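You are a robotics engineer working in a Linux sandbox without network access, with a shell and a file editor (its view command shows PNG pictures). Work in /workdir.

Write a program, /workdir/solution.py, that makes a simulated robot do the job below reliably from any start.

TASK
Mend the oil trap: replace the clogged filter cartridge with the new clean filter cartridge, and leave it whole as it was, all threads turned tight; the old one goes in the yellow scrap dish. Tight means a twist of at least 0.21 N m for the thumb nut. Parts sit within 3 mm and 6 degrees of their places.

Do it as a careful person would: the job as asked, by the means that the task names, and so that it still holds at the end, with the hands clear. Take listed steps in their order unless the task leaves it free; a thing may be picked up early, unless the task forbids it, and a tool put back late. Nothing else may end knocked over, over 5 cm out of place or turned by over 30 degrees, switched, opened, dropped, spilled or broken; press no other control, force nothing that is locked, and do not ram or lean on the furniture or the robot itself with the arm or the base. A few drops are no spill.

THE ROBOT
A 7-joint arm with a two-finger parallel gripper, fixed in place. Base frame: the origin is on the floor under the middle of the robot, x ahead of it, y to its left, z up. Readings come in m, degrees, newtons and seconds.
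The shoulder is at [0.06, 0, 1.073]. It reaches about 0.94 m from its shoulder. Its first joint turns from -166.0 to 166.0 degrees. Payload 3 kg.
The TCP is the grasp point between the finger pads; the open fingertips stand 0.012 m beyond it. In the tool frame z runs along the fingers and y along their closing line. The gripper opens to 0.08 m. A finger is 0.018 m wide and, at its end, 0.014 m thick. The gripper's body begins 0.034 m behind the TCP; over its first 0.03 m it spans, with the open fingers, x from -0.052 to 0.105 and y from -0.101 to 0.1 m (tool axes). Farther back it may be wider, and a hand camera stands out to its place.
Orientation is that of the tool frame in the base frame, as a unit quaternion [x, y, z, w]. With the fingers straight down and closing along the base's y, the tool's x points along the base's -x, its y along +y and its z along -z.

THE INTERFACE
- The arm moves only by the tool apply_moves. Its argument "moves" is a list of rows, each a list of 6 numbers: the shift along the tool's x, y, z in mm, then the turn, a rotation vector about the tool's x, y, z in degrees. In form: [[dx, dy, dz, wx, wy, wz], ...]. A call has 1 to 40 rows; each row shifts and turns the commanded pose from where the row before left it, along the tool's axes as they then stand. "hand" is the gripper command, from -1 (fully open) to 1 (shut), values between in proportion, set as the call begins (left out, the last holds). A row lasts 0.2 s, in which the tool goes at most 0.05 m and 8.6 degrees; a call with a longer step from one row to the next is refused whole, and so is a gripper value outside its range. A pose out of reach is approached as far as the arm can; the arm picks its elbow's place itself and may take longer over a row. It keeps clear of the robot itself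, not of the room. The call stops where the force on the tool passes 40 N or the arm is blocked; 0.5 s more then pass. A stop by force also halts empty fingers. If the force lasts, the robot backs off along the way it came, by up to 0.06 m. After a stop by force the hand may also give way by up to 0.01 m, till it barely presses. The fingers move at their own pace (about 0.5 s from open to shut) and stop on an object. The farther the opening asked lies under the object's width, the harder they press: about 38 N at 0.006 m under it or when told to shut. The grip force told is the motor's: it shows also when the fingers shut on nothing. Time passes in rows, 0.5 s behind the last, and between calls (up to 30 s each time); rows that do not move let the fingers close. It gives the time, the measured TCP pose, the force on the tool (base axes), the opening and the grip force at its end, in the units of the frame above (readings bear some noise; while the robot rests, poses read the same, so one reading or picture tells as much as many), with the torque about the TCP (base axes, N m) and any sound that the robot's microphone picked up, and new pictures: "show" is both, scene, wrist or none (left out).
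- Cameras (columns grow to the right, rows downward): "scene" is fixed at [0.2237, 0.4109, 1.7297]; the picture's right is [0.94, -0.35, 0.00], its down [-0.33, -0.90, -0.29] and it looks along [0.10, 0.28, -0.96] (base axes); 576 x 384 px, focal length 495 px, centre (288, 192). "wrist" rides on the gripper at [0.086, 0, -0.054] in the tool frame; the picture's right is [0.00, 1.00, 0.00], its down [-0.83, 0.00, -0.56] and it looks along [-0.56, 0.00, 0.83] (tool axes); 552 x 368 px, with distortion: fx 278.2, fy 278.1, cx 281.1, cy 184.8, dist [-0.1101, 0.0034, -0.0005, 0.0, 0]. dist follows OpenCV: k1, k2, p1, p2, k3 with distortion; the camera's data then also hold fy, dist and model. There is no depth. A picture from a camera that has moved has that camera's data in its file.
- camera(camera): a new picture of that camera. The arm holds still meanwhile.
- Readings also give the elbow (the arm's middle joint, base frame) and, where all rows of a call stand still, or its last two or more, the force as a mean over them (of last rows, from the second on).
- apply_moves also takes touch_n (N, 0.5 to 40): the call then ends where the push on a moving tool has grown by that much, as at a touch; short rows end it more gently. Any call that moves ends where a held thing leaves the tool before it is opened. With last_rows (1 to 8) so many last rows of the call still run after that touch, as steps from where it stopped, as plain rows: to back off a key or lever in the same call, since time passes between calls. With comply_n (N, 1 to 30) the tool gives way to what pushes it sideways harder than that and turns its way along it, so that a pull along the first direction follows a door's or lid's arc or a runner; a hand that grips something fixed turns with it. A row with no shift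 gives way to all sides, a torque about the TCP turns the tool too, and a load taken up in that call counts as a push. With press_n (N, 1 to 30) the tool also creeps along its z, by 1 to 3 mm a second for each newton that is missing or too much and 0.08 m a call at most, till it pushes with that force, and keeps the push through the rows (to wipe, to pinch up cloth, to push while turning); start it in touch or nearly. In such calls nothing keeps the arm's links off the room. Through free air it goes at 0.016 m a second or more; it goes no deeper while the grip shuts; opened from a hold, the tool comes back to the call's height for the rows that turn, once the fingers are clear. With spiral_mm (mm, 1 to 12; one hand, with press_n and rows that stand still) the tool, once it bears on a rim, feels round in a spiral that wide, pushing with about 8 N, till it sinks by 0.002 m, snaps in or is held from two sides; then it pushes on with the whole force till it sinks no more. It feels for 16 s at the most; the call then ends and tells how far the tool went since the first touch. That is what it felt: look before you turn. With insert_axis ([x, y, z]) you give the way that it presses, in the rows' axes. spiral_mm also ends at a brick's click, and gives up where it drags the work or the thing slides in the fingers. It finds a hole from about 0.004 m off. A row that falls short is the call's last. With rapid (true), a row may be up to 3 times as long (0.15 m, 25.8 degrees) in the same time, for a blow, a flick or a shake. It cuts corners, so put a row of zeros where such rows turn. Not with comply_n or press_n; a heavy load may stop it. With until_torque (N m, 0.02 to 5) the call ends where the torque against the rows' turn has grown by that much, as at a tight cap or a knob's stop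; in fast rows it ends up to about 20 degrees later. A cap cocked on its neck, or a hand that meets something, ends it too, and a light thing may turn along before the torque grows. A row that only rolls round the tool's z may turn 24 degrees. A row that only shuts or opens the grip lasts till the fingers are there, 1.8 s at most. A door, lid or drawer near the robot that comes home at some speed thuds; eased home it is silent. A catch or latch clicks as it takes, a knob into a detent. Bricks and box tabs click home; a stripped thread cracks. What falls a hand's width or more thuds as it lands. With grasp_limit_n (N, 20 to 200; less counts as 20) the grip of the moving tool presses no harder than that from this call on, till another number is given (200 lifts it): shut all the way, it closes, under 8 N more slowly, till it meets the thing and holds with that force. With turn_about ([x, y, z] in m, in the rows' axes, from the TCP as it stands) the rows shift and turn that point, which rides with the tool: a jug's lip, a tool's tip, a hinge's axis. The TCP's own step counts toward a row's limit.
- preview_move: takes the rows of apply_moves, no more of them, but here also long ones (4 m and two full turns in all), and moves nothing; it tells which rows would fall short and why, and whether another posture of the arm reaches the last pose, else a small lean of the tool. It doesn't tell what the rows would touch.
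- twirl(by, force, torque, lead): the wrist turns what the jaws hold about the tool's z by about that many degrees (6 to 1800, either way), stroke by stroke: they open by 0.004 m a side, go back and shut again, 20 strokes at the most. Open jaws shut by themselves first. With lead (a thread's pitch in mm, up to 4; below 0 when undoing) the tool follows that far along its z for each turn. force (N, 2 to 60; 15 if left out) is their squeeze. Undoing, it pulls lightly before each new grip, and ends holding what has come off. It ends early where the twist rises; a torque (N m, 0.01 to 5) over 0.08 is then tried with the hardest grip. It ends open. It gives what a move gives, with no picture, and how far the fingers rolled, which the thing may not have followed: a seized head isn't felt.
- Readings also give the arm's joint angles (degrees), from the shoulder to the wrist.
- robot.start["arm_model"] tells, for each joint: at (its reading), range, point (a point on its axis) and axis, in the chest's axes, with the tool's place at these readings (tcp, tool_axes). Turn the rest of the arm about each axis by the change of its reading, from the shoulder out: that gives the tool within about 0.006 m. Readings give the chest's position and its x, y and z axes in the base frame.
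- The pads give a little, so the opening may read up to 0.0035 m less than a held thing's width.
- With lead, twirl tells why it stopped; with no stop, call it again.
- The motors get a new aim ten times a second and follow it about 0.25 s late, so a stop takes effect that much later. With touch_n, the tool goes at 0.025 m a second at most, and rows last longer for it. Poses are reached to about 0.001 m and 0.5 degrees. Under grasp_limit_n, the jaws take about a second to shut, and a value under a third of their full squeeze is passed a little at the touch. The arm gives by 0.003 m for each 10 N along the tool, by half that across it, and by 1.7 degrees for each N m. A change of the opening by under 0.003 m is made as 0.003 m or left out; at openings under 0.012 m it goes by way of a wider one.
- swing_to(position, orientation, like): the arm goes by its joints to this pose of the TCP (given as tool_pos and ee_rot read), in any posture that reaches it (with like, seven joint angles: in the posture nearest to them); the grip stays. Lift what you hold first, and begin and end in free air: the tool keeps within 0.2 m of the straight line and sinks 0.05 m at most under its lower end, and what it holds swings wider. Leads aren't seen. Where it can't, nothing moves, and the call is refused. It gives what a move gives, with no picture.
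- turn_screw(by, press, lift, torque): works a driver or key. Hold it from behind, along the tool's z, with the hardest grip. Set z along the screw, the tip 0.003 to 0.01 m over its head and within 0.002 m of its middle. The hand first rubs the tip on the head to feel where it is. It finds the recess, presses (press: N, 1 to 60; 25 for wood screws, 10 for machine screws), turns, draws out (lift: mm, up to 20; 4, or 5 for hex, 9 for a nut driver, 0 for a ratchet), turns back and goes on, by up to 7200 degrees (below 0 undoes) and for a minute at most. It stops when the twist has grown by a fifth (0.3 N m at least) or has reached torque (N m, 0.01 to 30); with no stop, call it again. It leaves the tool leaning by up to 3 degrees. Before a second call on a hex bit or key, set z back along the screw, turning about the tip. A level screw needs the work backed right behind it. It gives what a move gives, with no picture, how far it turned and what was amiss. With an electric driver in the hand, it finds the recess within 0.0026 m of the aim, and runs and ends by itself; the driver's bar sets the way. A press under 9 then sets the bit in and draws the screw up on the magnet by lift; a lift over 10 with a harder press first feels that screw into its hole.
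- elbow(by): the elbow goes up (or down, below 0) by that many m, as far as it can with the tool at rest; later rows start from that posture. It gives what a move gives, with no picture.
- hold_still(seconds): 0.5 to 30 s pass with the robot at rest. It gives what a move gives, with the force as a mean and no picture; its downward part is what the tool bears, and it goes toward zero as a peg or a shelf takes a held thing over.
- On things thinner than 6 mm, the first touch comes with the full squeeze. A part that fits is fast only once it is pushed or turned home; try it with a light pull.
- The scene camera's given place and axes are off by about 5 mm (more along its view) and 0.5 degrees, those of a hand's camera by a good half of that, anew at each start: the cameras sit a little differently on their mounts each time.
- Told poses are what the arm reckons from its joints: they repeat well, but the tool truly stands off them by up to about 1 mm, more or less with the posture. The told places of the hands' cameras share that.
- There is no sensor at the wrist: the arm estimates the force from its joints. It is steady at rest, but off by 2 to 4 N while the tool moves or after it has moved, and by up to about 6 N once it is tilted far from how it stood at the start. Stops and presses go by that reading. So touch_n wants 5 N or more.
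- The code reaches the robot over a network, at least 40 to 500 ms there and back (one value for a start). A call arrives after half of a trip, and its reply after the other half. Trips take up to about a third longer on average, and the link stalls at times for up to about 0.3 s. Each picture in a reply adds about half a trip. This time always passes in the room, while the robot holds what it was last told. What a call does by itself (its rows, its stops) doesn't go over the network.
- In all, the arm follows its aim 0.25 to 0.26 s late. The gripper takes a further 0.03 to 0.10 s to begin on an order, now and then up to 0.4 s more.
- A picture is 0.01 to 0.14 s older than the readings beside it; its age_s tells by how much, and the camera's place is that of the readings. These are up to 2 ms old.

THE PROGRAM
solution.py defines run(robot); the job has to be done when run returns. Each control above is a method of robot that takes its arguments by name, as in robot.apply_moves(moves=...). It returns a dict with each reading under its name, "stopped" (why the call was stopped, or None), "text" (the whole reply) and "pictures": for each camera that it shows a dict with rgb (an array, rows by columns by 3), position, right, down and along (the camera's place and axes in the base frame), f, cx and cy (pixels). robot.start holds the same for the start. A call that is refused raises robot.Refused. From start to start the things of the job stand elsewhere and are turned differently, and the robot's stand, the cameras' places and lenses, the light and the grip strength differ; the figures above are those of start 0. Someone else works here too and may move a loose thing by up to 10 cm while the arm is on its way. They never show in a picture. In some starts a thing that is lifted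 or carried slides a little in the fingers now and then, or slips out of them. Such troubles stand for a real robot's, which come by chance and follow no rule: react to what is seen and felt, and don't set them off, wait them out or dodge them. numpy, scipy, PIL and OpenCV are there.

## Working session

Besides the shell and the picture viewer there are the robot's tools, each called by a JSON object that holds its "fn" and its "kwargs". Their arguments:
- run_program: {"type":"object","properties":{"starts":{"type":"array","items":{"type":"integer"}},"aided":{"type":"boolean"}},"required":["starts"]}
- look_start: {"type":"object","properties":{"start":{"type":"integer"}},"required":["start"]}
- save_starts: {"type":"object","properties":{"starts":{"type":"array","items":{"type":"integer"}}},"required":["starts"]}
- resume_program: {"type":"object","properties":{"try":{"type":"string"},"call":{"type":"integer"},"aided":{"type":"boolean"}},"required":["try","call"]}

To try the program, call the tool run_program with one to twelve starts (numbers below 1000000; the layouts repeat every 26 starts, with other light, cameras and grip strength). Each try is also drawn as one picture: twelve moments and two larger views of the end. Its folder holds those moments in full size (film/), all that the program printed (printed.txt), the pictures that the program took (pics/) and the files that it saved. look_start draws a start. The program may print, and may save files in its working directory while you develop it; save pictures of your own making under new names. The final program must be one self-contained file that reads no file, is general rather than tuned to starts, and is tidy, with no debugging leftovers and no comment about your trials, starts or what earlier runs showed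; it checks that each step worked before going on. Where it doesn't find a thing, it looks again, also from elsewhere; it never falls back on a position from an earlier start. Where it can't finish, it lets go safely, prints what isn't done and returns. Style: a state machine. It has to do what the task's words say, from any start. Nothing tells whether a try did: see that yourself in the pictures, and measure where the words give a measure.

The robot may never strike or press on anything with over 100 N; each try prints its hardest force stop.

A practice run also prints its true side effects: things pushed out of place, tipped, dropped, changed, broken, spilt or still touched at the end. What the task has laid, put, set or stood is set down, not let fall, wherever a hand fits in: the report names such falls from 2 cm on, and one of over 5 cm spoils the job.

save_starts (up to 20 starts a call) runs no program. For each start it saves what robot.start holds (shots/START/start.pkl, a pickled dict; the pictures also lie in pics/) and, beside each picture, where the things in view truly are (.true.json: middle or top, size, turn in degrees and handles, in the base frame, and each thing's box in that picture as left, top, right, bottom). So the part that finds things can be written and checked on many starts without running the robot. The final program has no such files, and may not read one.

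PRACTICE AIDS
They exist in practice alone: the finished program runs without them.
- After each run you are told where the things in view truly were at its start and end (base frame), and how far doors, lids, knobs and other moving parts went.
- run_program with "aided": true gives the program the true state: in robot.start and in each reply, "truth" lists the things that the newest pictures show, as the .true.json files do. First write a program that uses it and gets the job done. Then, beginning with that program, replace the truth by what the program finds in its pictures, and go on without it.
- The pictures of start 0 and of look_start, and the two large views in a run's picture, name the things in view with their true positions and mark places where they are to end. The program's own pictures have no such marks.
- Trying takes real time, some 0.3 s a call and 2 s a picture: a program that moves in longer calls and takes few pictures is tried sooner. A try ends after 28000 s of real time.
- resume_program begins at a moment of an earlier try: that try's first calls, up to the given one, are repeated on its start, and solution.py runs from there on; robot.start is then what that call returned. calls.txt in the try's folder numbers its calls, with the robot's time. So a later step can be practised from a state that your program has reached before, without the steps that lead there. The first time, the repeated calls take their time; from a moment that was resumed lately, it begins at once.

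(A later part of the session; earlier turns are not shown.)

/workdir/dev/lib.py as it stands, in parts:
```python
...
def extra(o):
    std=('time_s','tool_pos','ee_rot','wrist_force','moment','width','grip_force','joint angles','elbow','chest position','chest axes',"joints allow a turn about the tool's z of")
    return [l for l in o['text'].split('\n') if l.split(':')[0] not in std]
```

View /tmp/a.png

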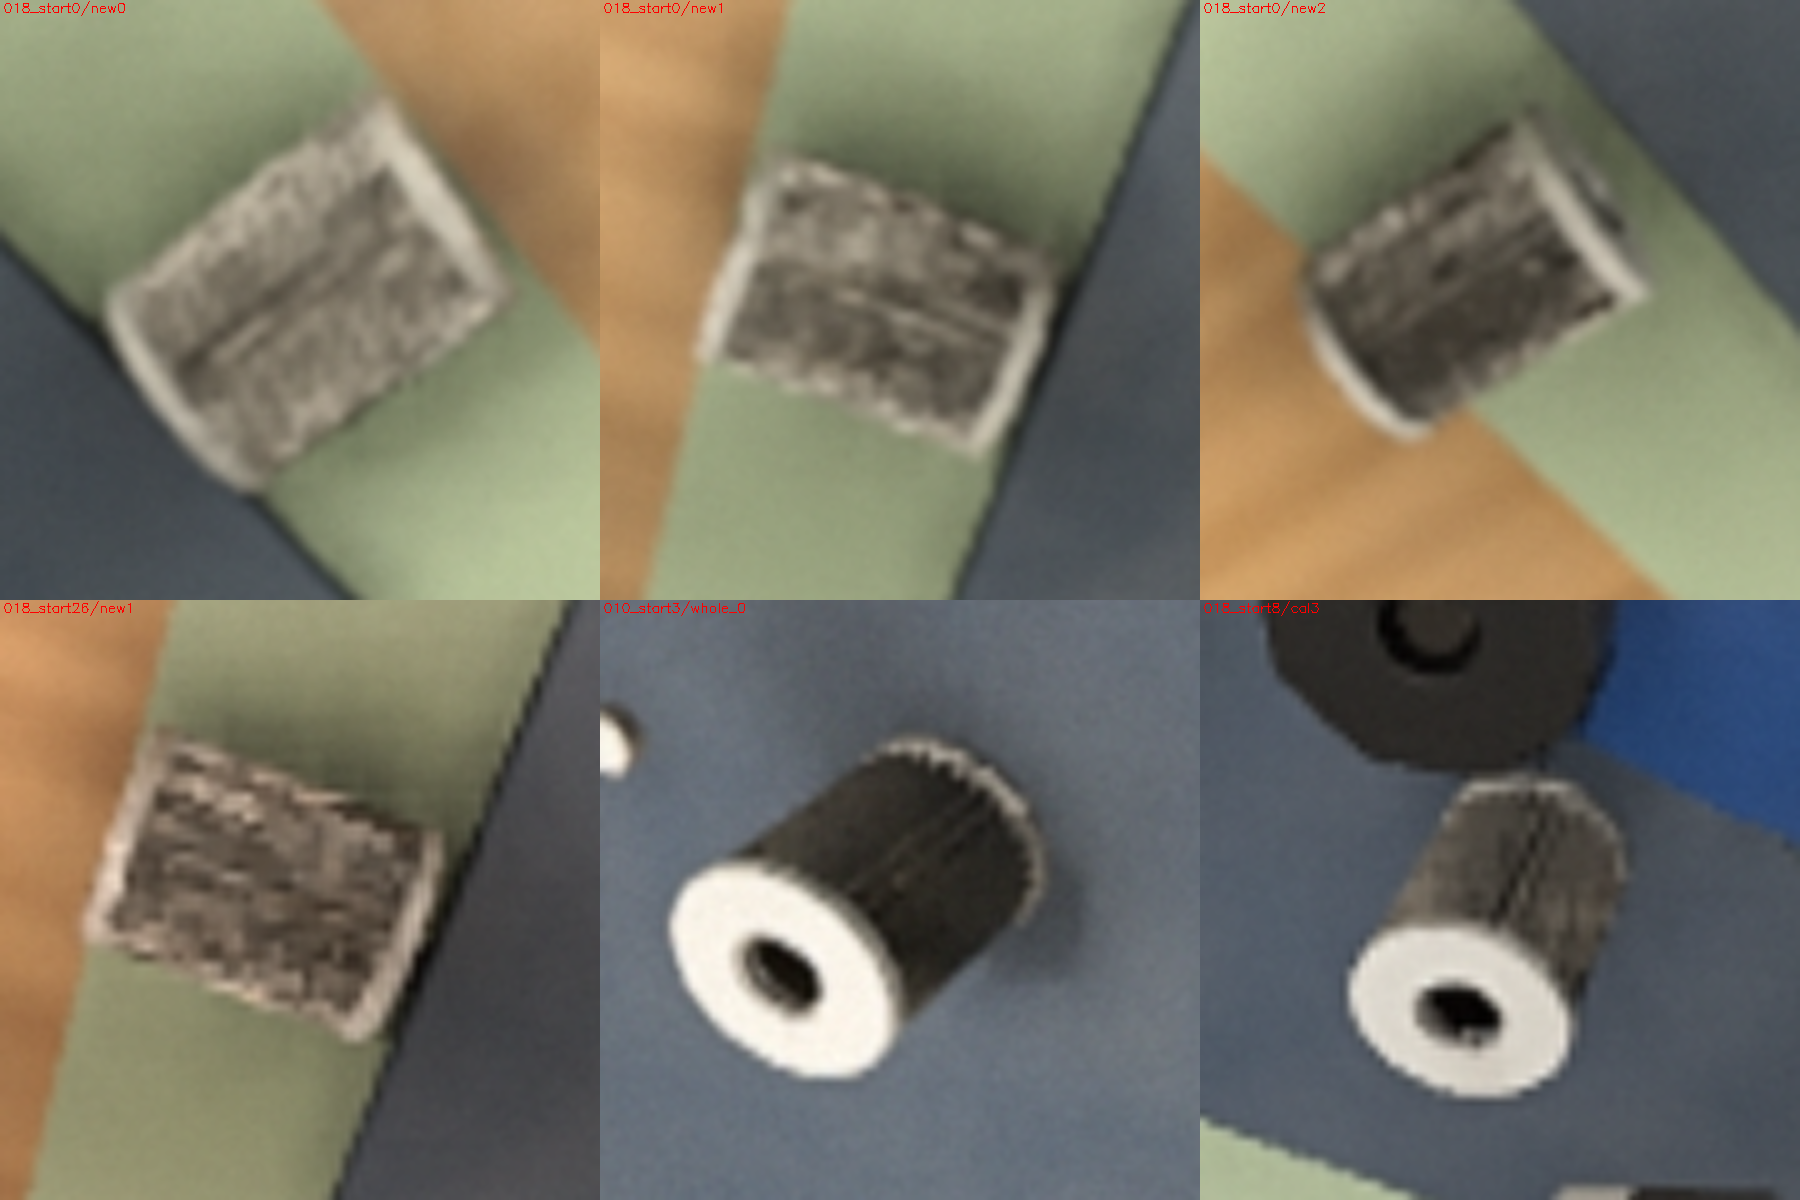

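```bash
mkdir -p /workdir/src && cd /workdir && cat > src/a_geom.py <<'E'
import cv2
import numpy as np
from scipy.optimize import least_squares
from scipy.spatial.transform import Rotation


# ------------------------------------------------------------------ geometry

UP = np.array([0.0, 0.0, 1.0])


def turn(axis, degrees):
    return Rotation.from_euler(axis, degrees, degrees=True).as_matrix()


def frame(position=(0, 0, 0), axes=np.eye(3)):
    pose = np.eye(4)
    pose[:3, :3], pose[:3, 3] = axes, position
    return pose


def upright(x, y, z, yaw=0.0):
    return frame((x, y, z), turn("z", yaw))


def nudge(step):
    """The pose of a shift (m) and a rotation vector (degrees)."""
    return frame(step[:3], Rotation.from_rotvec(step[3:], degrees=True).as_matrix())


def inverse(pose):
    return frame(-pose[:3, :3].T @ pose[:3, 3], pose[:3, :3].T)


def carry(pose, points):
    return np.asarray(points) @ pose[:3, :3].T + pose[:3, 3]


def length(vectors):
    return np.linalg.norm(vectors, axis=-1)


def bearing(vector):
    return np.degrees(np.arctan2(vector[1], vector[0]))


def wrap(degrees, period=360.0):
    return (degrees + period / 2) % period - period / 2


def lean(pose):
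    """Degrees between a pose's z axis and the vertical."""
    return np.degrees(np.arccos(np.clip(pose[2, 2], -1, 1)))


class Solid:
    """A prism along z over a rounded rectangle: a box, a cylinder or a tray."""

    def __init__(self, foot, top, half=(0, 0), radius=0.0, at=(0, 0)):
        self.foot, self.top, self.radius = foot, top, radius
        self.half, self.at = np.array(half, float), np.array(at, float)

    def beside(self, points):
        out = np.abs(points[..., :2] - self.at) - self.half
        return length(np.maximum(out, 0)) + np.minimum(out.max(-1), 0) - self.radius

    def distance(self, points):
        return np.maximum(self.beside(points), np.maximum(self.foot - points[..., 2], points[..., 2] - self.top))

    def rim(self, z, spacing):
        """Line pieces (middle, direction) round the prism at a height."""
        middles, ways = [], []
        for quarter in range(4):
            spin = turn("z", 90 * quarter)[:2, :2]
            across, along = np.roll(self.half, quarter)
            for share in shares(2 * along, spacing):
                middles.append(spin @ (across + self.radius, along * (2 * share - 1)))
                ways.append(spin[:, 1])
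            for share in shares(self.radius * np.pi / 2, spacing):
                out = turn("z", 90 * share)[:2, :2]
                middles.append(spin @ ((across, along) + self.radius * out[:, 0]))
                ways.append(spin @ out[:, 1])
        return np.insert(np.array(middles) + self.at, 2, z, 1), np.insert(np.array(ways), 2, 0, 1)

    def flanks(self, eye, spacing):
        """Line pieces of the two sides that bound a cylinder as seen from the eye."""
        sight = eye[:2] - self.at
        swing = np.degrees(np.arccos(min(1.0, self.radius / length(sight))))
        middles = [(*(self.at + self.radius * turn("z", bearing(sight) + side * swing)[:2, 0]),
                    self.foot + share * (self.top - self.foot))
                   for side in (-1, 1) for share in shares(self.top - self.foot, spacing)]
        return np.array(middles), np.tile(UP, (len(middles), 1))


def shares(span, spacing):
    count = int(np.ceil(span / spacing))
    return (np.arange(count) + 0.5) / max(count, 1)


def segment(start, end, spacing):
    start, end = np.array(start), np.array(end)
    middles = start + np.outer(shares(length(end - start), spacing), end - start)
    return middles, np.tile((end - start) / length(end - start), (len(middles), 1))


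class Shape:
    """The solids that a thing fills, and the edges by which a camera knows it."""

    def __init__(self, solids, lines=(), flanks=(), spacing=0.002):
        self.solids, self.lines, self.flanks, self.spacing = solids, list(lines), flanks, spacing
        self.height = max(solid.top for solid in solids)

    def distance(self, points):
        return np.min([solid.distance(points) for solid in self.solids], axis=0)

    def edges(self, eye):
        pieces = self.lines + [solid.flanks(eye, self.spacing) for solid in self.flanks]
        return np.vstack([p[0] for p in pieces]), np.vstack([p[1] for p in pieces])
E
cat > src/c_view.py <<'E'


# -------------------------------------------------------------------- seeing

class View:
    """A picture with its camera's place and lens."""

    def __init__(self, picture):
        self.rgb = cv2.GaussianBlur(picture["rgb"].astype(np.float32), (0, 0), 0.7)
        self.pose = frame(picture["position"], np.column_stack([picture[k] for k in ("right", "down", "along")]))
        self.focal = np.array([picture["f"], picture.get("fy", picture["f"])])
        self.centre = np.array([picture["cx"], picture["cy"]])
        self.dist = np.array(picture.get("dist", np.zeros(5)))

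    def pixels(self, points):
        """Where points given in the camera's own frame show; far outside if they cannot."""
        depth = np.maximum(points[..., 2], 1e-4)
        x, y = points[..., 0] / depth, points[..., 1] / depth
        k1, k2, p1, p2, k3 = self.dist
        r2 = x * x + y * y
        gain = np.where(r2 < 2.4, 1 + r2 * (k1 + r2 * (k2 + r2 * k3)), 9.0)
        bent = (x * gain + 2 * p1 * x * y + p2 * (r2 + 2 * x * x), y * gain + p1 * (r2 + 2 * y * y) + 2 * p2 * x * y)
        return np.stack(bent, -1) * self.focal + self.centre

    def project(self, points):
        return self.pixels(carry(inverse(self.pose), points))

    def covers(self, pixels, margin=2):
        rows, columns = self.rgb.shape[:2]
        return ((pixels >= margin) & (pixels <= (columns - 1 - margin, rows - 1 - margin))).all(-1)

    def sample(self, pixels, image=None):
        where = np.clip(pixels, -9, 9999).astype(np.float32)
        return cv2.remap(self.rgb if image is None else image, where, None, cv2.INTER_LINEAR,
                         borderMode=cv2.BORDER_REPLICATE)


def hidden(points, eye, shape, margin):
    """Whether the shape lies between the points and the eye (all in the shape's frame)."""
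    toward = (eye - points) / length(eye - points)[:, None]
    steps = np.arange(0.001, min(0.2, length(eye - points).min() - 0.01), 0.002)
    return (shape.distance(points[:, None] + steps[:, None] * toward[:, None]) < margin).any(1)


class Sighting:
    """One thing in one picture; placed(x) is its pose in the camera's frame for the unknowns x."""

    def __init__(self, view, shape, placed, blockers=()):
        self.view, self.shape, self.placed, self.blockers = view, shape, placed, blockers

    def outline(self, x):
        """The edge points in plain view, with their pixels and the normals there."""
        pose = self.placed(x)
        eye = inverse(pose)[:3, 3]
        points, ways = self.shape.edges(eye)
        pixels = self.view.pixels(carry(pose, points))
        along = self.view.pixels(carry(pose, points + 1e-4 * ways)) - pixels
        keep = self.view.covers(pixels, 4) & ~hidden(points, eye, self.shape, -0.0002)
        for shape, place in self.blockers:
            into = inverse(place)
            keep &= ~hidden(carry(into @ pose, points), into[:3, 3], shape, 0.001)
        normals = along[:, ::-1] * (1, -1) / (length(along)[:, None] + 1e-9)
        return points[keep], pixels[keep], normals[keep]

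    def contrast(self, pixels, normals, offsets):
        """How fast the colour changes across the outline, at these offsets (px) from it."""
        across = np.r_[offsets[0] - 1, offsets[0] - 0.5, offsets, offsets[-1] + 0.5, offsets[-1] + 1]
        line = pixels[:, None] + across[:, None] * normals[:, None]
        sideways = (normals[:, ::-1] * (1, -1))[:, None]
        colours = sum(self.view.sample(line + shift * sideways) for shift in (-1.5, 0, 1.5)) / 3
        return length(colours[:, 4:] - colours[:, :-4])

    def measure(self, x, reach):
        """Pairs the outline with the likeliest picture edge within reach (px)."""
        self.points, pixels, self.normals = self.outline(x)
        self.found, self.trust = pixels, np.zeros(len(pixels))
        if not len(pixels):
            return
        offsets = np.arange(-reach - 0.5, reach + 0.6, 0.5)
        change = self.contrast(pixels, self.normals, offsets)
        before, here, after = change[:, :-2], change[:, 1:-1], change[:, 2:]
        merit = (here >= before) * (here > after) * here ** 2 / (here ** 2 + EDGE_CONTRAST ** 2)
        best = np.arange(len(pixels)), np.argmax(merit * np.exp(-(offsets[1:-1] / reach) ** 2), 1)
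        bend = np.minimum(before[best] - 2 * here[best] + after[best], -1e-6)
        offset = offsets[1:-1][best[1]] + np.clip(0.25 * (before[best] - after[best]) / bend, -0.25, 0.25)
        self.found, self.trust = pixels + offset[:, None] * self.normals, merit[best]

    def misfit(self, x):
        return ((self.view.pixels(carry(self.placed(x), self.points)) - self.found) * self.normals).sum(1)

    def support(self, x):
        """The share of the visible outline that has a picture edge on it."""
        return float(np.sum(self.trust * (np.abs(self.misfit(x)) < 1.5)) / max(len(self.trust), 20))


EDGE_CONTRAST = 8.0


def fit(sightings, spread, reaches=(6, 4, 2, 2), start=None):
    """The unknowns that lay the outlines on the picture edges; spread is how far each may be from 0."""
    spread = np.array(spread, float)
    x = np.zeros(len(spread)) if start is None else np.array(start, float)
    for reach in reaches:
        for sighting in sightings:
            sighting.measure(x, reach)

        def errors(scaled):
            parts = [scaled]
            for sighting in sightings:
                misfit = sighting.misfit(scaled * spread)
                parts.append(misfit * np.sqrt(sighting.trust / (1 + (misfit / (0.4 * reach)) ** 2)))
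            return np.concatenate(parts)

        x = least_squares(errors, x / spread, method="lm", diff_step=1e-5, xtol=1e-4, ftol=1e-4).x * spread
    return x
E
cat > dev/t.py <<'E'
import sys,pickle,glob,time,json; sys.path.insert(0,'/workdir')
import numpy as np
np.set_printoptions(precision=4,suppress=True,linewidth=170)
def build():
    src=''.join(open(f).read() for f in sorted(glob.glob('/workdir/src/*.py')))
    open('/workdir/core.py','w').write(src)
build()
from core import *
def load(name):
    P=pickle.load(open(f'/workdir/runs/{name}.pkl','rb')); v=View(P); v.tool=frame(P['tool_pos'],P['R']); v.width=P['width']; v.truth=P['truth']; v.raw=P['rgb']; v.told=v.pose.copy(); v.name=name
    return v
def truth(v,name): return [t for t in v.truth if t['name']==name]
def draw(sightings,x,scale=3,crop=None,im=None):
    v=sightings[0].view
    if im is None: im=cv2.resize(v.raw[:,:,::-1].copy(),None,fx=scale,fy=scale,interpolation=cv2.INTER_CUBIC)
    for s in sightings:
        m=s.misfit(x); px=s.view.pixels(carry(s.placed(x),s.points))
        for p,e,t in zip(px,m,s.trust):
            cv2.circle(im,tuple(int(round(c*16)) for c in (p+0.5)*scale-0.5),20,(0,255,0) if abs(e)<0.7 and t>0.4 else (0,255,255) if abs(e)<1.5 and t>0.2 else (0,0,255),-1,cv2.LINE_AA,4)
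    if crop: im=im[int(crop[1]*scale):int(crop[3]*scale),int(crop[0]*scale):int(crop[2]*scale)]
    return im
def sheet(ims,cols,out='/tmp/a.png'):
    H=max(i.shape[0] for i in ims);W=max(i.shape[1] for i in ims)
    ims=[np.pad(i,((0,H-i.shape[0]),(0,W-i.shape[1]),(0,0))) for i in ims]
    while len(ims)%cols: ims.append(ims[0]*0)
    cv2.imwrite(out,np.vstack([np.hstack(ims[i:i+cols]) for i in range(0,len(ims),cols)]))
def back(v,px,pose,axis,val):
    "pixel -> point on plane coordinate[axis]=val, in the frame in which the camera has `pose`"
    K=np.array([[v.focal[0],0,v.centre[0]],[0,v.focal[1],v.centre[1]],[0,0,1]])
    u=cv2.undistortPointsIter(np.array(px,float).reshape(-1,1,2),K,v.dist,None,None,(3,50,1e-9)).reshape(-1,2)
    d=np.c_[u,np.ones(len(u))]@pose[:3,:3].T; o=pose[:3,3]
    return o+d*((val-o[axis])/d[:,axis])[:,None]
MT=frame((0.0858,-0.0003,-0.0538),np.array([[0,-0.8269,-0.5623],[1,0,0],[0,-0.5623,0.8269]]))
E
cat > /tmp/e1.py <<'E'
import sys; sys.path.insert(0,'/workdir/dev')
from t import *
v=load('010_start3/whole_0')
print(back(v,np.array([[256,120],[643,120]])/1.6,v.pose,2,0.762))
print(back(v,np.array([[220,282],[683,282]])/1.6,v.pose,2,0.833))
v=load('010_start3/empty_0')
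print(back(v,(np.array([[1441,1358],[1749,1361],[1478,1503],[1543,1435],[1647,1435]])-[1270,1269])/1.15,v.pose,2,0.762))
E
python /tmp/e1.py
```

```text
[[0.3629 0.5076 0.762 ]
 [0.2071 0.5103 0.762 ]]
[[0.3554 0.54   0.833 ]
 [0.2144 0.5426 0.833 ]]
[[0.3612 0.5055 0.762 ]
 [0.2063 0.5091 0.762 ]
 [0.3612 0.5975 0.762 ]
 [0.3134 0.5497 0.762 ]
 [0.2553 0.5504 0.762 ]]
```

```bash
cd /workdir && cat > /tmp/e2.py <<'E'
import sys; sys.path.insert(0,'/workdir/dev')
from t import *
blk=Solid(0,0.034,(0.078,0.046)); BLK=Shape([blk],[blk.rim(0.034,0.003)])
bar=Solid(0,0.012,(0.071,0.013)); BAR=Shape([bar],[bar.rim(0.012,0.002)])
nut=Solid(0,0.015,radius=0.0145); NUT=Shape([nut],[nut.rim(0.015,0.002)])
BOWL=Shape([Solid(0,0.066,radius=0.029)])
def fingers(w): return Shape([Solid(-0.04,0.012,(0.009,0.012),at=(0,s*(w/2+0.012))) for s in (-1,1)])
for use in ('told','tool'):
  out=[]
  for run in ['018_start%d'%s for s in (0,1,4,8,11,17,21,22,26,43)]+['010_start3']:
    V=[load(f'{run}/{n}') for n in (('cal0','cal1','cal2') if run[2]=='8' else ('whole_0','whole_70','whole_-70'))]
    t=truth(V[0],'oil trap base')[0]; T=upright(*t['centre'][:2],0.728,t['yaw'])
    S=[]
    for v in V:
        cam=v.told if use=='told' else v.tool@MT
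        C=lambda x,cam=cam: inverse(cam@nudge(x[:6]))
        bl=[(BOWL,C(np.zeros(6))@T@frame((0,0,0.027))),(fingers(v.width),inverse(MT))]+[(NUT,C(np.zeros(6))@T@frame((s*0.056,0,0.105))) for s in (-1,1)]
        S.append(Sighting(v,BLK,lambda x,C=C:C(x)@T@upright(x[6],x[7],x[9],x[8])@np.diag([1+x[10]/0.156,1+x[11]/0.092,1,1]),bl+[(BAR,C(np.zeros(6))@T@frame((0,0,0.093)))]))
        S.append(Sighting(v,BAR,lambda x,C=C:C(x)@T@upright(x[12],x[13],0.093,x[14])@np.diag([1+x[15]/0.142,1+x[16]/0.026,1,1]),bl[1:]))
    t0=time.time()
    x=fit(S,[.003]*3+[.4]*3+[.002,.002,1,.002,.002,.002,.002,.002,1,.001,.001],reaches=(12,8,4,2,2))
    rms=[np.sqrt(np.mean(np.clip(s.misfit(x),-1.5,1.5)**2)) for s in S]
    print(run,'cam',(x[:3]*1000).round(1),x[3:6].round(2),'blk',(x[[6,7,9,10,11]]*1000).round(1),'bar',(x[[12,13,15,16]]*1000).round(1),'yaw',x[[8,14]].round(1),'rms',np.round(rms,2),'%.1fs'%(time.time()-t0))
    out.append(x)
    if run=='018_start11': sheet([draw(S[i:i+2],x,1.6) for i in (0,2,4)],2)
  print(np.mean(out,0)*1000)
E
python /tmp/e2.py
```

```text
018_start0 cam [-2.7  0.2  3.2] [0.17 0.16 0.3 ] blk [-0.9 -0.3  0.1 -0.   0. ] bar [-1.3 -0.1  0.4 -0.1] yaw [0.4 0.3] rms [0.21 0.55 0.23 0.34 0.52 0.53] 0.4s
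018_start1 cam [ 1.1 -2.1  1.7] [-0.28  0.26  0.14] blk [ 1.5  0.1 -1.   3.   1.9] bar [-0.7  0.1 -1.2  0.6] yaw [ 0. -0.] rms [0.21 0.5  0.27 0.58 0.18 0.39] 0.5s
018_start4 cam [-0.3  1.3  1.1] [-0.03  0.27  0.15] blk [-0.2 -0.  -0.3  2.2  1.5] bar [ 1.3  0.1 -0.9  0.6] yaw [-0.1 -0.1] rms [0.2  0.47 0.24 0.44 0.2  0.85] 0.5s
018_start8 cam [0.7 4.  1.7] [-0.32  0.29  0.07] blk [ 0.  -0.5 -0.4  1.8  1.3] bar [-1.2 -0.5 -0.6  0.4] yaw [-0.2 -0.3] rms [0.24 0.41 0.25 0.59 0.25 0.51] 0.6s
018_start11 cam [1.3 0.2 2.2] [-0.21 -0.1  -0.11] blk [-0.6 -0.1 -0.9  2.3  1.6] bar [ 0.5 -0.1 -0.8  0.5] yaw [0. 0.] rms [0.24 0.63 0.42 0.5  0.29 0.54] 0.6s
018_start17 cam [0.4 0.3 1.7] [0.15 0.32 0.24] blk [ 0.1  0.4 -0.4 -1.4 -0.4] bar [ 0.8 -0.   0.7 -0.5] yaw [ 0.1 -0. ] rms [0.19 0.75 0.81 0.52 0.47 0.54] 0.6s
018_start21 cam [0.1 0.4 3.8] [-0.15  0.17 -0.1 ] blk [ 0.  -1.3 -0.8  2.8  1.8] bar [ 0.4 -1.2 -0.8  0.7] yaw [-0.5 -0.6] rms [0.34 0.71 0.27 0.47 0.98 0.67] 0.5s
018_start22 cam [-2.8 -0.  -1. ] [-0.06  0.82  0.52] blk [ 0.8  1.1 -3.7 -2.1  0.6] bar [ 0.1 -0.5 -0.  -0.6] yaw [-0.2 -0.5] rms [0.54 0.51 0.67 0.3  0.82 0.47] 0.7s
018_start26 cam [0.9 1.7 2.5] [-0.15  0.04  0.11] blk [-0.9  0.8 -1.2  2.4  1.6] bar [ 0.8  0.7 -0.8  0.4] yaw [0.3 0.3] rms [0.36 0.51 0.31 0.4  0.59 0.58] 0.6s
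018_start43 cam [0.8 1.3 2. ] [-0.11  0.05  0.1 ] blk [-0.6  0.5 -1.2  2.1  1.6] bar [ 0.4  0.2 -0.9  0.2] yaw [0.3 0.2] rms [0.29 0.76 0.35 0.52 0.5  0.5 ] 0.5s
010_start3 cam [-0.7  2.   1.9] [0.02 0.17 0.12] blk [ 0.7 -0.3  0.7 -0.4 -0.2] bar [ 0.6 -0.3  0.4  0. ] yaw [-0.1 -0.1] rms [0.21 0.36 0.19 0.76 0.19 0.52] 0.6s
[ -0.1078   0.8546   1.8909 -87.6341 221.8736 140.0122  -0.0076   0.0427  10.2282  -0.83     1.1542   1.0234   0.1571  -0.1467 -70.4927  -0.426    0.2016]
018_start0 cam [-2.7  0.4  2.8] [0.25 0.12 0.33] blk [-0.9 -0.3  0.2  0.   0.3] bar [-1.3 -0.1  0.3 -0. ] yaw [0.4 0.4] rms [0.2  0.53 0.25 0.3  0.57 0.52] 0.5s
018_start1 cam [ 0.6 -2.2  1.7] [-0.3   0.3   0.21] blk [ 1.3 -0.1 -0.9  2.9  1.7] bar [-0.9  0.  -1.1  0.6] yaw [-0. -0.] rms [0.23 0.5  0.31 0.56 0.27 0.41] 0.5s
018_start4 cam [-0.2  1.3  3.3] [-0.01  0.24  0.13] blk [-0.2  0.2  0.3  0.4  0.3] bar [-0.4  0.2  0.2  0.2] yaw [-0.1 -0.1] rms [0.18 0.42 0.25 0.38 0.15 0.83] 0.5s
018_start8 cam [0.9 3.  1.1] [-0.41  0.23  0.02] blk [ 0.  -0.7 -0.5  2.2  1.5] bar [-1.7 -0.6 -0.9  0.5] yaw [-0.3 -0.3] rms [0.24 0.38 0.27 0.6  0.31 0.49] 0.6s
018_start11 cam [ 0.8 -0.1  2.3] [-0.3   0.03 -0.03] blk [-0.2 -0.4 -0.9  2.2  1.3] bar [ 0.7 -0.3 -0.8  0.4] yaw [-0.1 -0.1] rms [0.23 0.63 0.41 0.54 0.31 0.5 ] 0.5s
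018_start17 cam [0.7 0.3 1. ] [0.07 0.12 0.13] blk [-0.2 -0.2  0.7 -1.6 -0.4] bar [ 0.7 -0.3  0.8 -0.4] yaw [0.2 0.1] rms [0.21 0.73 0.29 0.49 0.95 0.57] 0.6s
018_start21 cam [0.1 0.5 3.8] [-0.08  0.17 -0.09] blk [ 0.1 -1.6 -0.8  2.8  2.1] bar [ 0.5 -1.5 -0.9  0.7] yaw [-0.5 -0.6] rms [0.33 0.74 0.24 0.46 0.97 0.65] 0.5s
018_start22 cam [-1.   1.4 -4.4] [0.33 0.09 0.01] blk [-0.9 -0.6  0.7 -0.7  0.1] bar [-1.4 -0.6 -0.2 -0.1] yaw [-0.2 -0.2] rms [0.31 0.41 0.26 0.34 0.32 0.37] 0.4s
018_start26 cam [1.1 1.8 3. ] [-0.12  0.03  0.1 ] blk [-0.8  0.9 -0.8  1.5  1.2] bar [-0.1  0.7 -0.4  0.3] yaw [0.4 0.3] rms [0.34 0.52 0.29 0.38 0.77 0.62] 0.7s
018_start43 cam [0.6 1.5 1.8] [-0.11  0.03  0.12] blk [-0.6  0.6 -1.2  2.2  1.8] bar [ 0.3  0.4 -1.   0.2] yaw [0.3 0.2] rms [0.24 0.75 0.26 0.51 0.41 0.48] 0.5s
010_start3 cam [-0.4  1.6  2. ] [-0.06  0.14  0.09] blk [ 0.5 -0.4  0.7 -0.5 -0.3] bar [ 0.5 -0.5  0.5  0. ] yaw [-0.1 -0.1] rms [0.2  0.38 0.16 0.76 0.16 0.55] 0.6s
[  0.0503   0.8713   1.6685 -67.3972 137.6814  90.5293  -0.1855  -0.2208  -3.7954  -0.2256   1.037    0.8748  -0.2658  -0.2417 -54.9772  -0.3116   0.2157]
```

View /tmp/a.png

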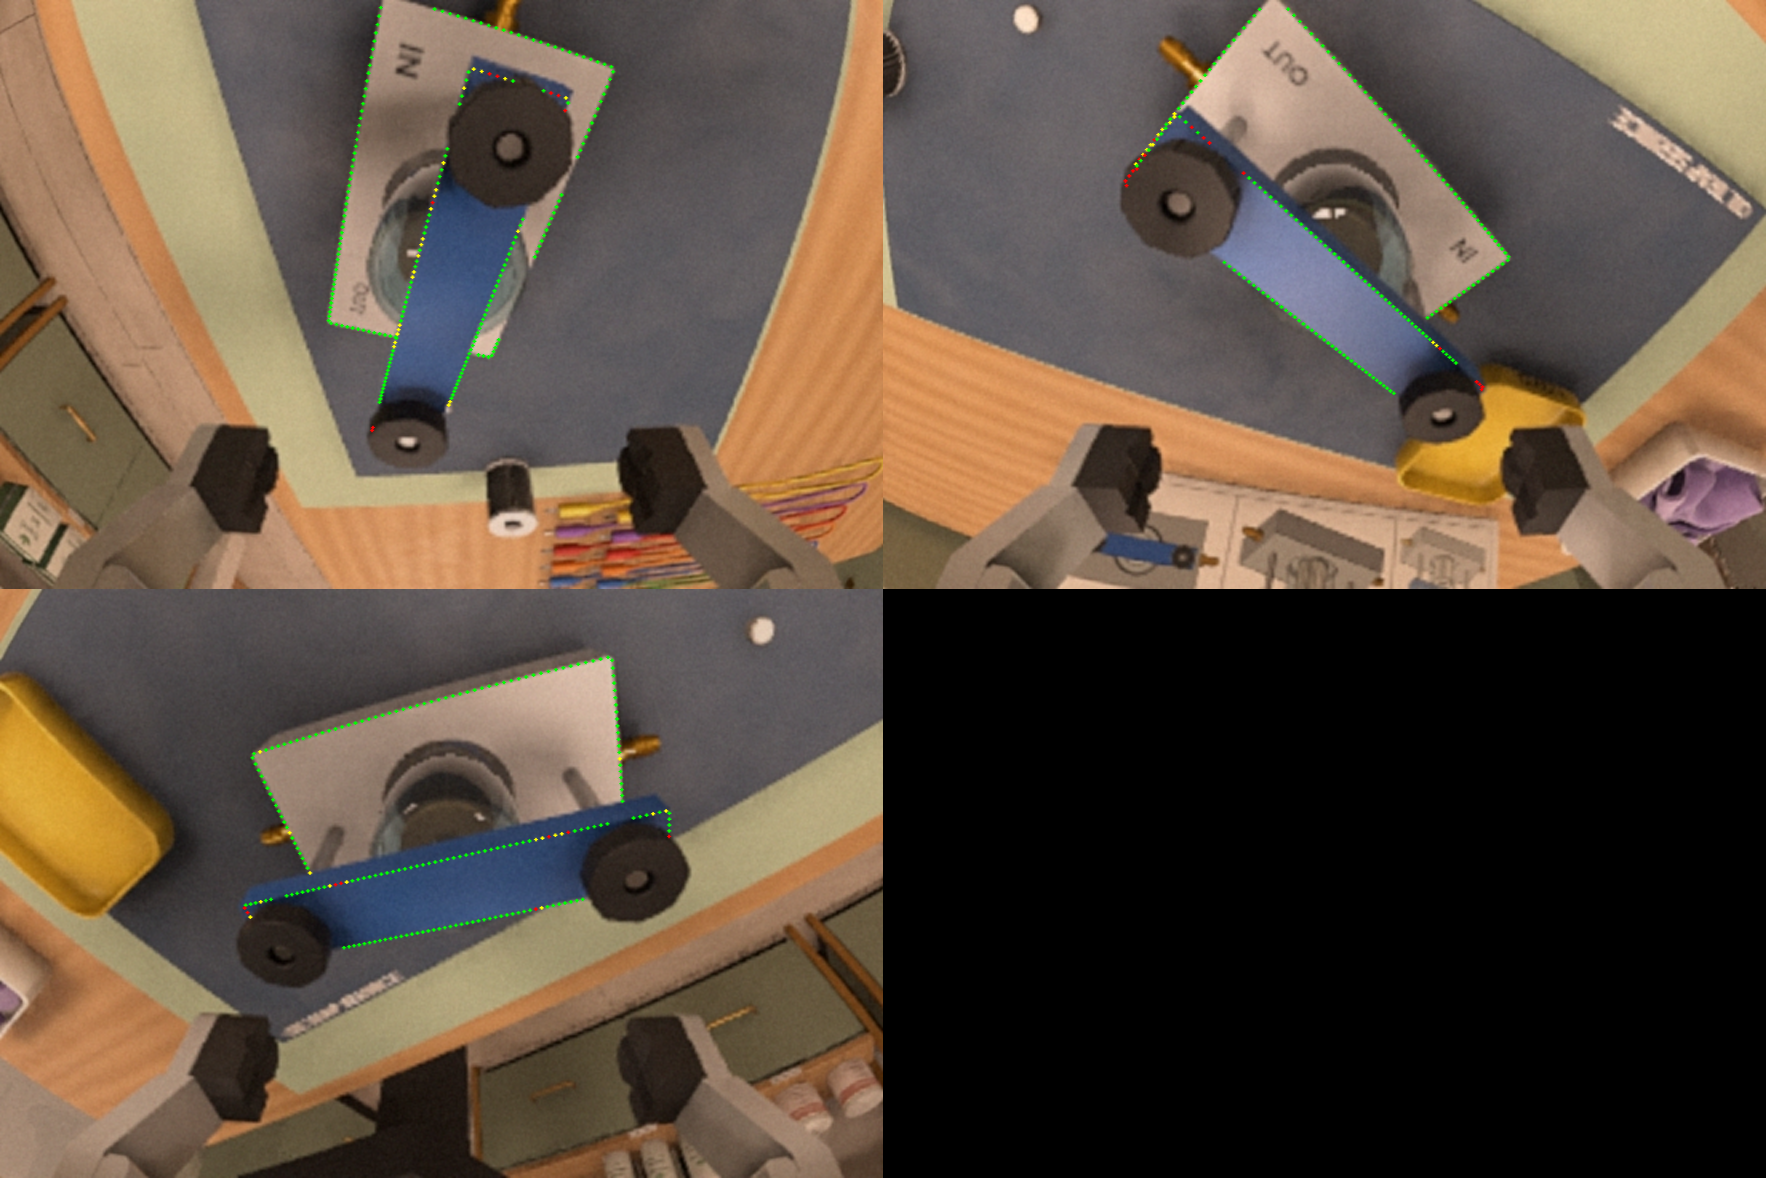

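```bash
cd /workdir && python - <<'E'
s=open('src/c_view.py').read()
i=s.index('    for reach in reaches:\n        for sighting in sightings:\n            sighting.measure')
s=s[:i]+'''
    def misfits(at):
        return np.concatenate([sighting.misfit(at) for sighting in sightings])

    for reach in reaches:
        for sighting in sightings:
            sighting.measure(x, reach)
        trust = np.concatenate([sighting.trust for sighting in sightings])
        misfit = misfits(x)
        slopes = np.column_stack([(misfits(x + step) - misfit) * 100 for step in np.diag(spread / 100)])
        change = np.zeros(len(x))
        for _ in range(8):
            weight = trust / (1 + ((misfit + slopes @ change) / (0.4 * reach)) ** 2) ** 2
            change = -np.linalg.solve(slopes.T @ (slopes * weight[:, None]) + np.eye(len(x)),
                                      slopes.T @ (weight * misfit) + x / spread)
        x = x + change * spread
    return x
'''
open('src/c_view.py','w').write(s)
s=open('src/a_geom.py').read().replace('from scipy.optimize import least_squares\n','')
open('src/a_geom.py','w').write(s)
E
sed -i 's/reaches=(12,8,4,2,2)/reaches=(14,14,10,8,6,4,3,2,2,2)/' /tmp/e2.py; python /tmp/e2.py
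```

```text
018_start0 cam [-2.7  0.2  3.2] [0.17 0.16 0.3 ] blk [-0.9 -0.3  0.1 -0.   0. ] bar [-1.3 -0.1  0.4 -0.1] yaw [0.4 0.3] rms [0.21 0.55 0.23 0.35 0.53 0.53] 0.5s
018_start1 cam [ 1.1 -2.   1.8] [-0.27  0.26  0.14] blk [ 1.5  0.1 -1.   2.9  1.8] bar [-0.7  0.1 -1.2  0.5] yaw [ 0. -0.] rms [0.21 0.5  0.27 0.57 0.19 0.41] 0.5s
018_start4 cam [-0.2  1.5  3. ] [0.03 0.26 0.15] blk [-0.4 -0.1  0.4  0.4  0.4] bar [-0.5  0.   0.2  0.2] yaw [-0.1 -0.1] rms [0.2  0.42 0.24 0.4  0.18 0.84] 0.5s
018_start8 cam [0.7 4.2 3.7] [-0.26  0.29  0.07] blk [ 0.  -0.4  0.4 -0.2  0.1] bar [ 0.3 -0.5  0.5  0.1] yaw [-0.2 -0.3] rms [0.22 0.37 0.25 0.47 0.25 0.5 ] 0.6s
018_start11 cam [1.3 0.3 2.6] [-0.19 -0.1  -0.11] blk [-0.7 -0.1 -0.8  1.9  1.4] bar [ 0.9 -0.1 -0.6  0.4] yaw [0. 0.] rms [0.23 0.62 0.42 0.54 0.29 0.57] 0.6s
018_start17 cam [0.4 0.3 1.7] [0.16 0.32 0.24] blk [ 0.1  0.4 -0.4 -1.4 -0.4] bar [ 0.8  0.   0.7 -0.5] yaw [ 0.1 -0. ] rms [0.19 0.76 0.82 0.52 0.45 0.56] 0.6s
018_start21 cam [0.1 0.5 4.7] [-0.13  0.17 -0.1 ] blk [ 0.  -1.3 -0.5  1.9  1.3] bar [ 1.2 -1.2 -0.3  0.5] yaw [-0.5 -0.6] rms [0.35 0.69 0.28 0.45 0.98 0.64] 0.6s
018_start22 cam [-2.8 -0.  -1.1] [-0.06  0.82  0.52] blk [ 0.8  1.1 -3.7 -2.   0.6] bar [ 0.1 -0.5 -0.1 -0.6] yaw [-0.2 -0.5] rms [0.55 0.53 0.66 0.32 0.82 0.43] 0.6s
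018_start26 cam [0.9 1.8 3.5] [-0.11  0.04  0.11] blk [-0.9  0.8 -0.8  1.4  1. ] bar [ 0.   0.7 -0.2  0.2] yaw [0.3 0.3] rms [0.36 0.53 0.3  0.38 0.63 0.57] 0.6s
018_start43 cam [0.8 1.2 2. ] [-0.11  0.05  0.1 ] blk [-0.6  0.5 -1.2  2.1  1.6] bar [ 0.5  0.2 -0.9  0.2] yaw [0.3 0.2] rms [0.29 0.75 0.35 0.51 0.51 0.49] 0.6s
010_start3 cam [-0.7  2.   1.9] [0.02 0.17 0.12] blk [ 0.7 -0.3  0.7 -0.4 -0.2] bar [ 0.6 -0.3  0.4  0. ] yaw [-0.1 -0.1] rms [0.21 0.36 0.19 0.76 0.2  0.52] 0.6s
[ -0.1105   0.9097   2.4455 -68.2188 222.5968 140.8013  -0.0239   0.0373   9.6131  -0.6191   0.6047   0.6943   0.1681  -0.154  -72.7153  -0.1034   0.0972]
018_start0 cam [-2.7  0.4  2.8] [0.24 0.12 0.33] blk [-0.9 -0.3  0.2  0.   0.3] bar [-1.3 -0.1  0.3 -0. ] yaw [0.4 0.4] rms [0.2  0.54 0.25 0.31 0.57 0.51] 0.6s
018_start1 cam [ 0.6 -2.2  1.7] [-0.29  0.3   0.21] blk [ 1.3 -0.1 -0.9  2.9  1.7] bar [-0.9  0.  -1.1  0.6] yaw [-0. -0.] rms [0.23 0.5  0.31 0.56 0.27 0.41] 0.6s
018_start4 cam [-0.2  1.3  3.3] [-0.01  0.24  0.13] blk [-0.2  0.2  0.3  0.4  0.3] bar [-0.4  0.2  0.2  0.2] yaw [-0.1 -0.2] rms [0.18 0.42 0.24 0.38 0.14 0.82] 0.6s
018_start8 cam [0.9 3.3 3.7] [-0.32  0.24  0.01] blk [ 0.  -0.6  0.5 -0.3 -0. ] bar [ 0.4 -0.6  0.5  0.1] yaw [-0.3 -0.3] rms [0.24 0.4  0.27 0.48 0.31 0.52] 0.6s
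018_start11 cam [ 0.8 -0.   2.7] [-0.3   0.02 -0.03] blk [-0.2 -0.4 -0.7  1.8  1.1] bar [ 1.2 -0.3 -0.5  0.4] yaw [-0.1 -0.1] rms [0.24 0.62 0.41 0.56 0.3  0.52] 0.6s
018_start17 cam [0.7 0.3 1. ] [0.07 0.12 0.13] blk [-0.2 -0.2  0.7 -1.6 -0.4] bar [ 0.7 -0.3  0.8 -0.4] yaw [0.2 0.1] rms [0.21 0.73 0.29 0.49 0.96 0.56] 0.6s
018_start21 cam [0.1 0.7 4.7] [-0.03  0.17 -0.09] blk [ 0.1 -1.6 -0.5  2.   1.5] bar [ 1.2 -1.5 -0.4  0.5] yaw [-0.5 -0.6] rms [0.34 0.75 0.24 0.44 0.97 0.62] 0.6s
018_start22 cam [-1.   1.3 -4.4] [0.33 0.09 0.01] blk [-0.9 -0.6  0.7 -0.7  0.1] bar [-1.4 -0.6 -0.2 -0.1] yaw [-0.2 -0.2] rms [0.31 0.41 0.26 0.34 0.32 0.37] 0.6s
018_start26 cam [1.1 1.9 3.4] [-0.11  0.03  0.1 ] blk [-0.8  0.9 -0.6  1.1  0.9] bar [ 0.2  0.7 -0.1  0.2] yaw [0.4 0.3] rms [0.34 0.5  0.33 0.45 0.78 0.57] 0.6s
018_start43 cam [0.6 1.5 1.7] [-0.12  0.03  0.12] blk [-0.6  0.6 -1.2  2.2  1.8] bar [ 0.3  0.4 -1.   0.2] yaw [0.3 0.2] rms [0.24 0.75 0.26 0.51 0.41 0.48] 0.6s
010_start3 cam [-0.4  1.6  2. ] [-0.06  0.14  0.09] blk [ 0.5 -0.4  0.7 -0.5 -0.3] bar [ 0.5 -0.5  0.5  0. ] yaw [-0.1 -0.1] rms [0.2  0.38 0.16 0.77 0.16 0.55] 0.5s
[  0.0508   0.903    2.0464 -55.9093 136.7897  90.2529  -0.1844  -0.2197  -3.5877  -0.0795   0.6593   0.648    0.0497  -0.2423 -56.0767  -0.0946   0.1459]
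```

```bash
cd /workdir && cat > /tmp/e3.py <<'E'
import sys; sys.path.insert(0,'/workdir/dev')
from t import *
M=MT@nudge([-0.0004,0.0016,0.002,-0.06,0.14,0.09])
v=load('010_start3/whole_70')
def px(p,o,c): return (np.array(p,float)-o+0.5)/4.5-0.5+c
L=px([(558,133),(688,138),(480,292),(505,130),(425,292),(398,297),(130,490),(85,615),(245,515),(495,300)],(0,0),(20,230))
print('w',v.width); print(back(v,L,M,0,0.009)*1000)
print(back(v,px([(565,430),(665,430),(400,610)],(0,0),(20,230)),M,0,-0.009)*1000)
R=px([(1228,135),(1098,140),(1305,292),(1283,130),(1368,293),(1398,297),(1650,490)],(900,0),(350,230))
print(back(v,R,M,0,0.009)*1000)
print(back(v,px([(1222,430),(1120,430),(1380,608)],(900,0),(350,230)),M,0,-0.009)*1000)
v=load('010_start3/nutheld0'); print('w',v.width)
print(back(v,px([(645,765),(770,765),(810,925),(665,930),(832,763),(160,765),(285,768),(122,925),(95,763)],(0,621),(180,230)),M,0,0.009)*1000)
print(back(v,px([(757,1063),(650,1063),(177,1065),(278,1065)],(0,621),(180,230)),M,0,-0.009)*1000)
v=load('010_start3/bargrip'); 
im=[cv2.resize(load(n).raw[230:,160:400,::-1].copy(),None,fx=4,fy=4,interpolation=cv2.INTER_CUBIC) for n in ('010_start3/barheld','018_start8/cal3','018_start11/cal3','018_start22/cal3','010_start3/oldheld','014_start3/newover')]
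sheet(im,2)
E
python /tmp/e3.py
```

```text
w 0.0799
[[  9.     -48.6561   9.8988]
 [  9.     -38.0737   9.7634]
 [  9.     -48.8255  -4.6095]
 [  9.     -53.1241  10.0195]
 [  9.     -52.8763  -4.8825]
 [  9.     -54.6957  -5.4287]
 [  9.     -66.8559 -21.6249]
 [  9.     -65.6446 -30.2767]
 [  9.     -57.7687 -21.9705]
 [  9.     -47.4654  -5.1753]]
[[ -9.     -48.251   -4.9408]
 [ -9.     -40.2243  -4.4558]
 [ -9.     -55.7888 -19.9112]]
[[  9.      48.989    9.3596]
 [  9.      38.379    9.3025]
 [  9.      48.9382  -4.971 ]
 [  9.      53.7299   9.6392]
 [  9.      53.5653  -5.4046]
 [  9.      55.6551  -5.9088]
 [  9.      66.5206 -22.16  ]]
[[ -9.      48.6572  -5.3261]
 [ -9.      40.4449  -4.7632]
 [ -9.      55.5445 -20.2003]]
w 0.0281
[[  9.      13.7338   9.5501]
 [  9.      23.269    9.3659]
 [  9.      23.2625  -4.5816]
 [  9.      13.3834  -4.6943]
 [  9.      28.0871   9.4384]
 [  9.     -23.0215   9.523 ]
 [  9.     -13.4679   9.3517]
 [  9.     -23.1     -4.4104]
 [  9.     -28.0594   9.6235]]
[[ -9.      22.3655  -4.887 ]
 [ -9.      14.164   -4.6471]
 [ -9.     -21.8603  -4.8734]
 [ -9.     -14.1368  -4.7061]]
```

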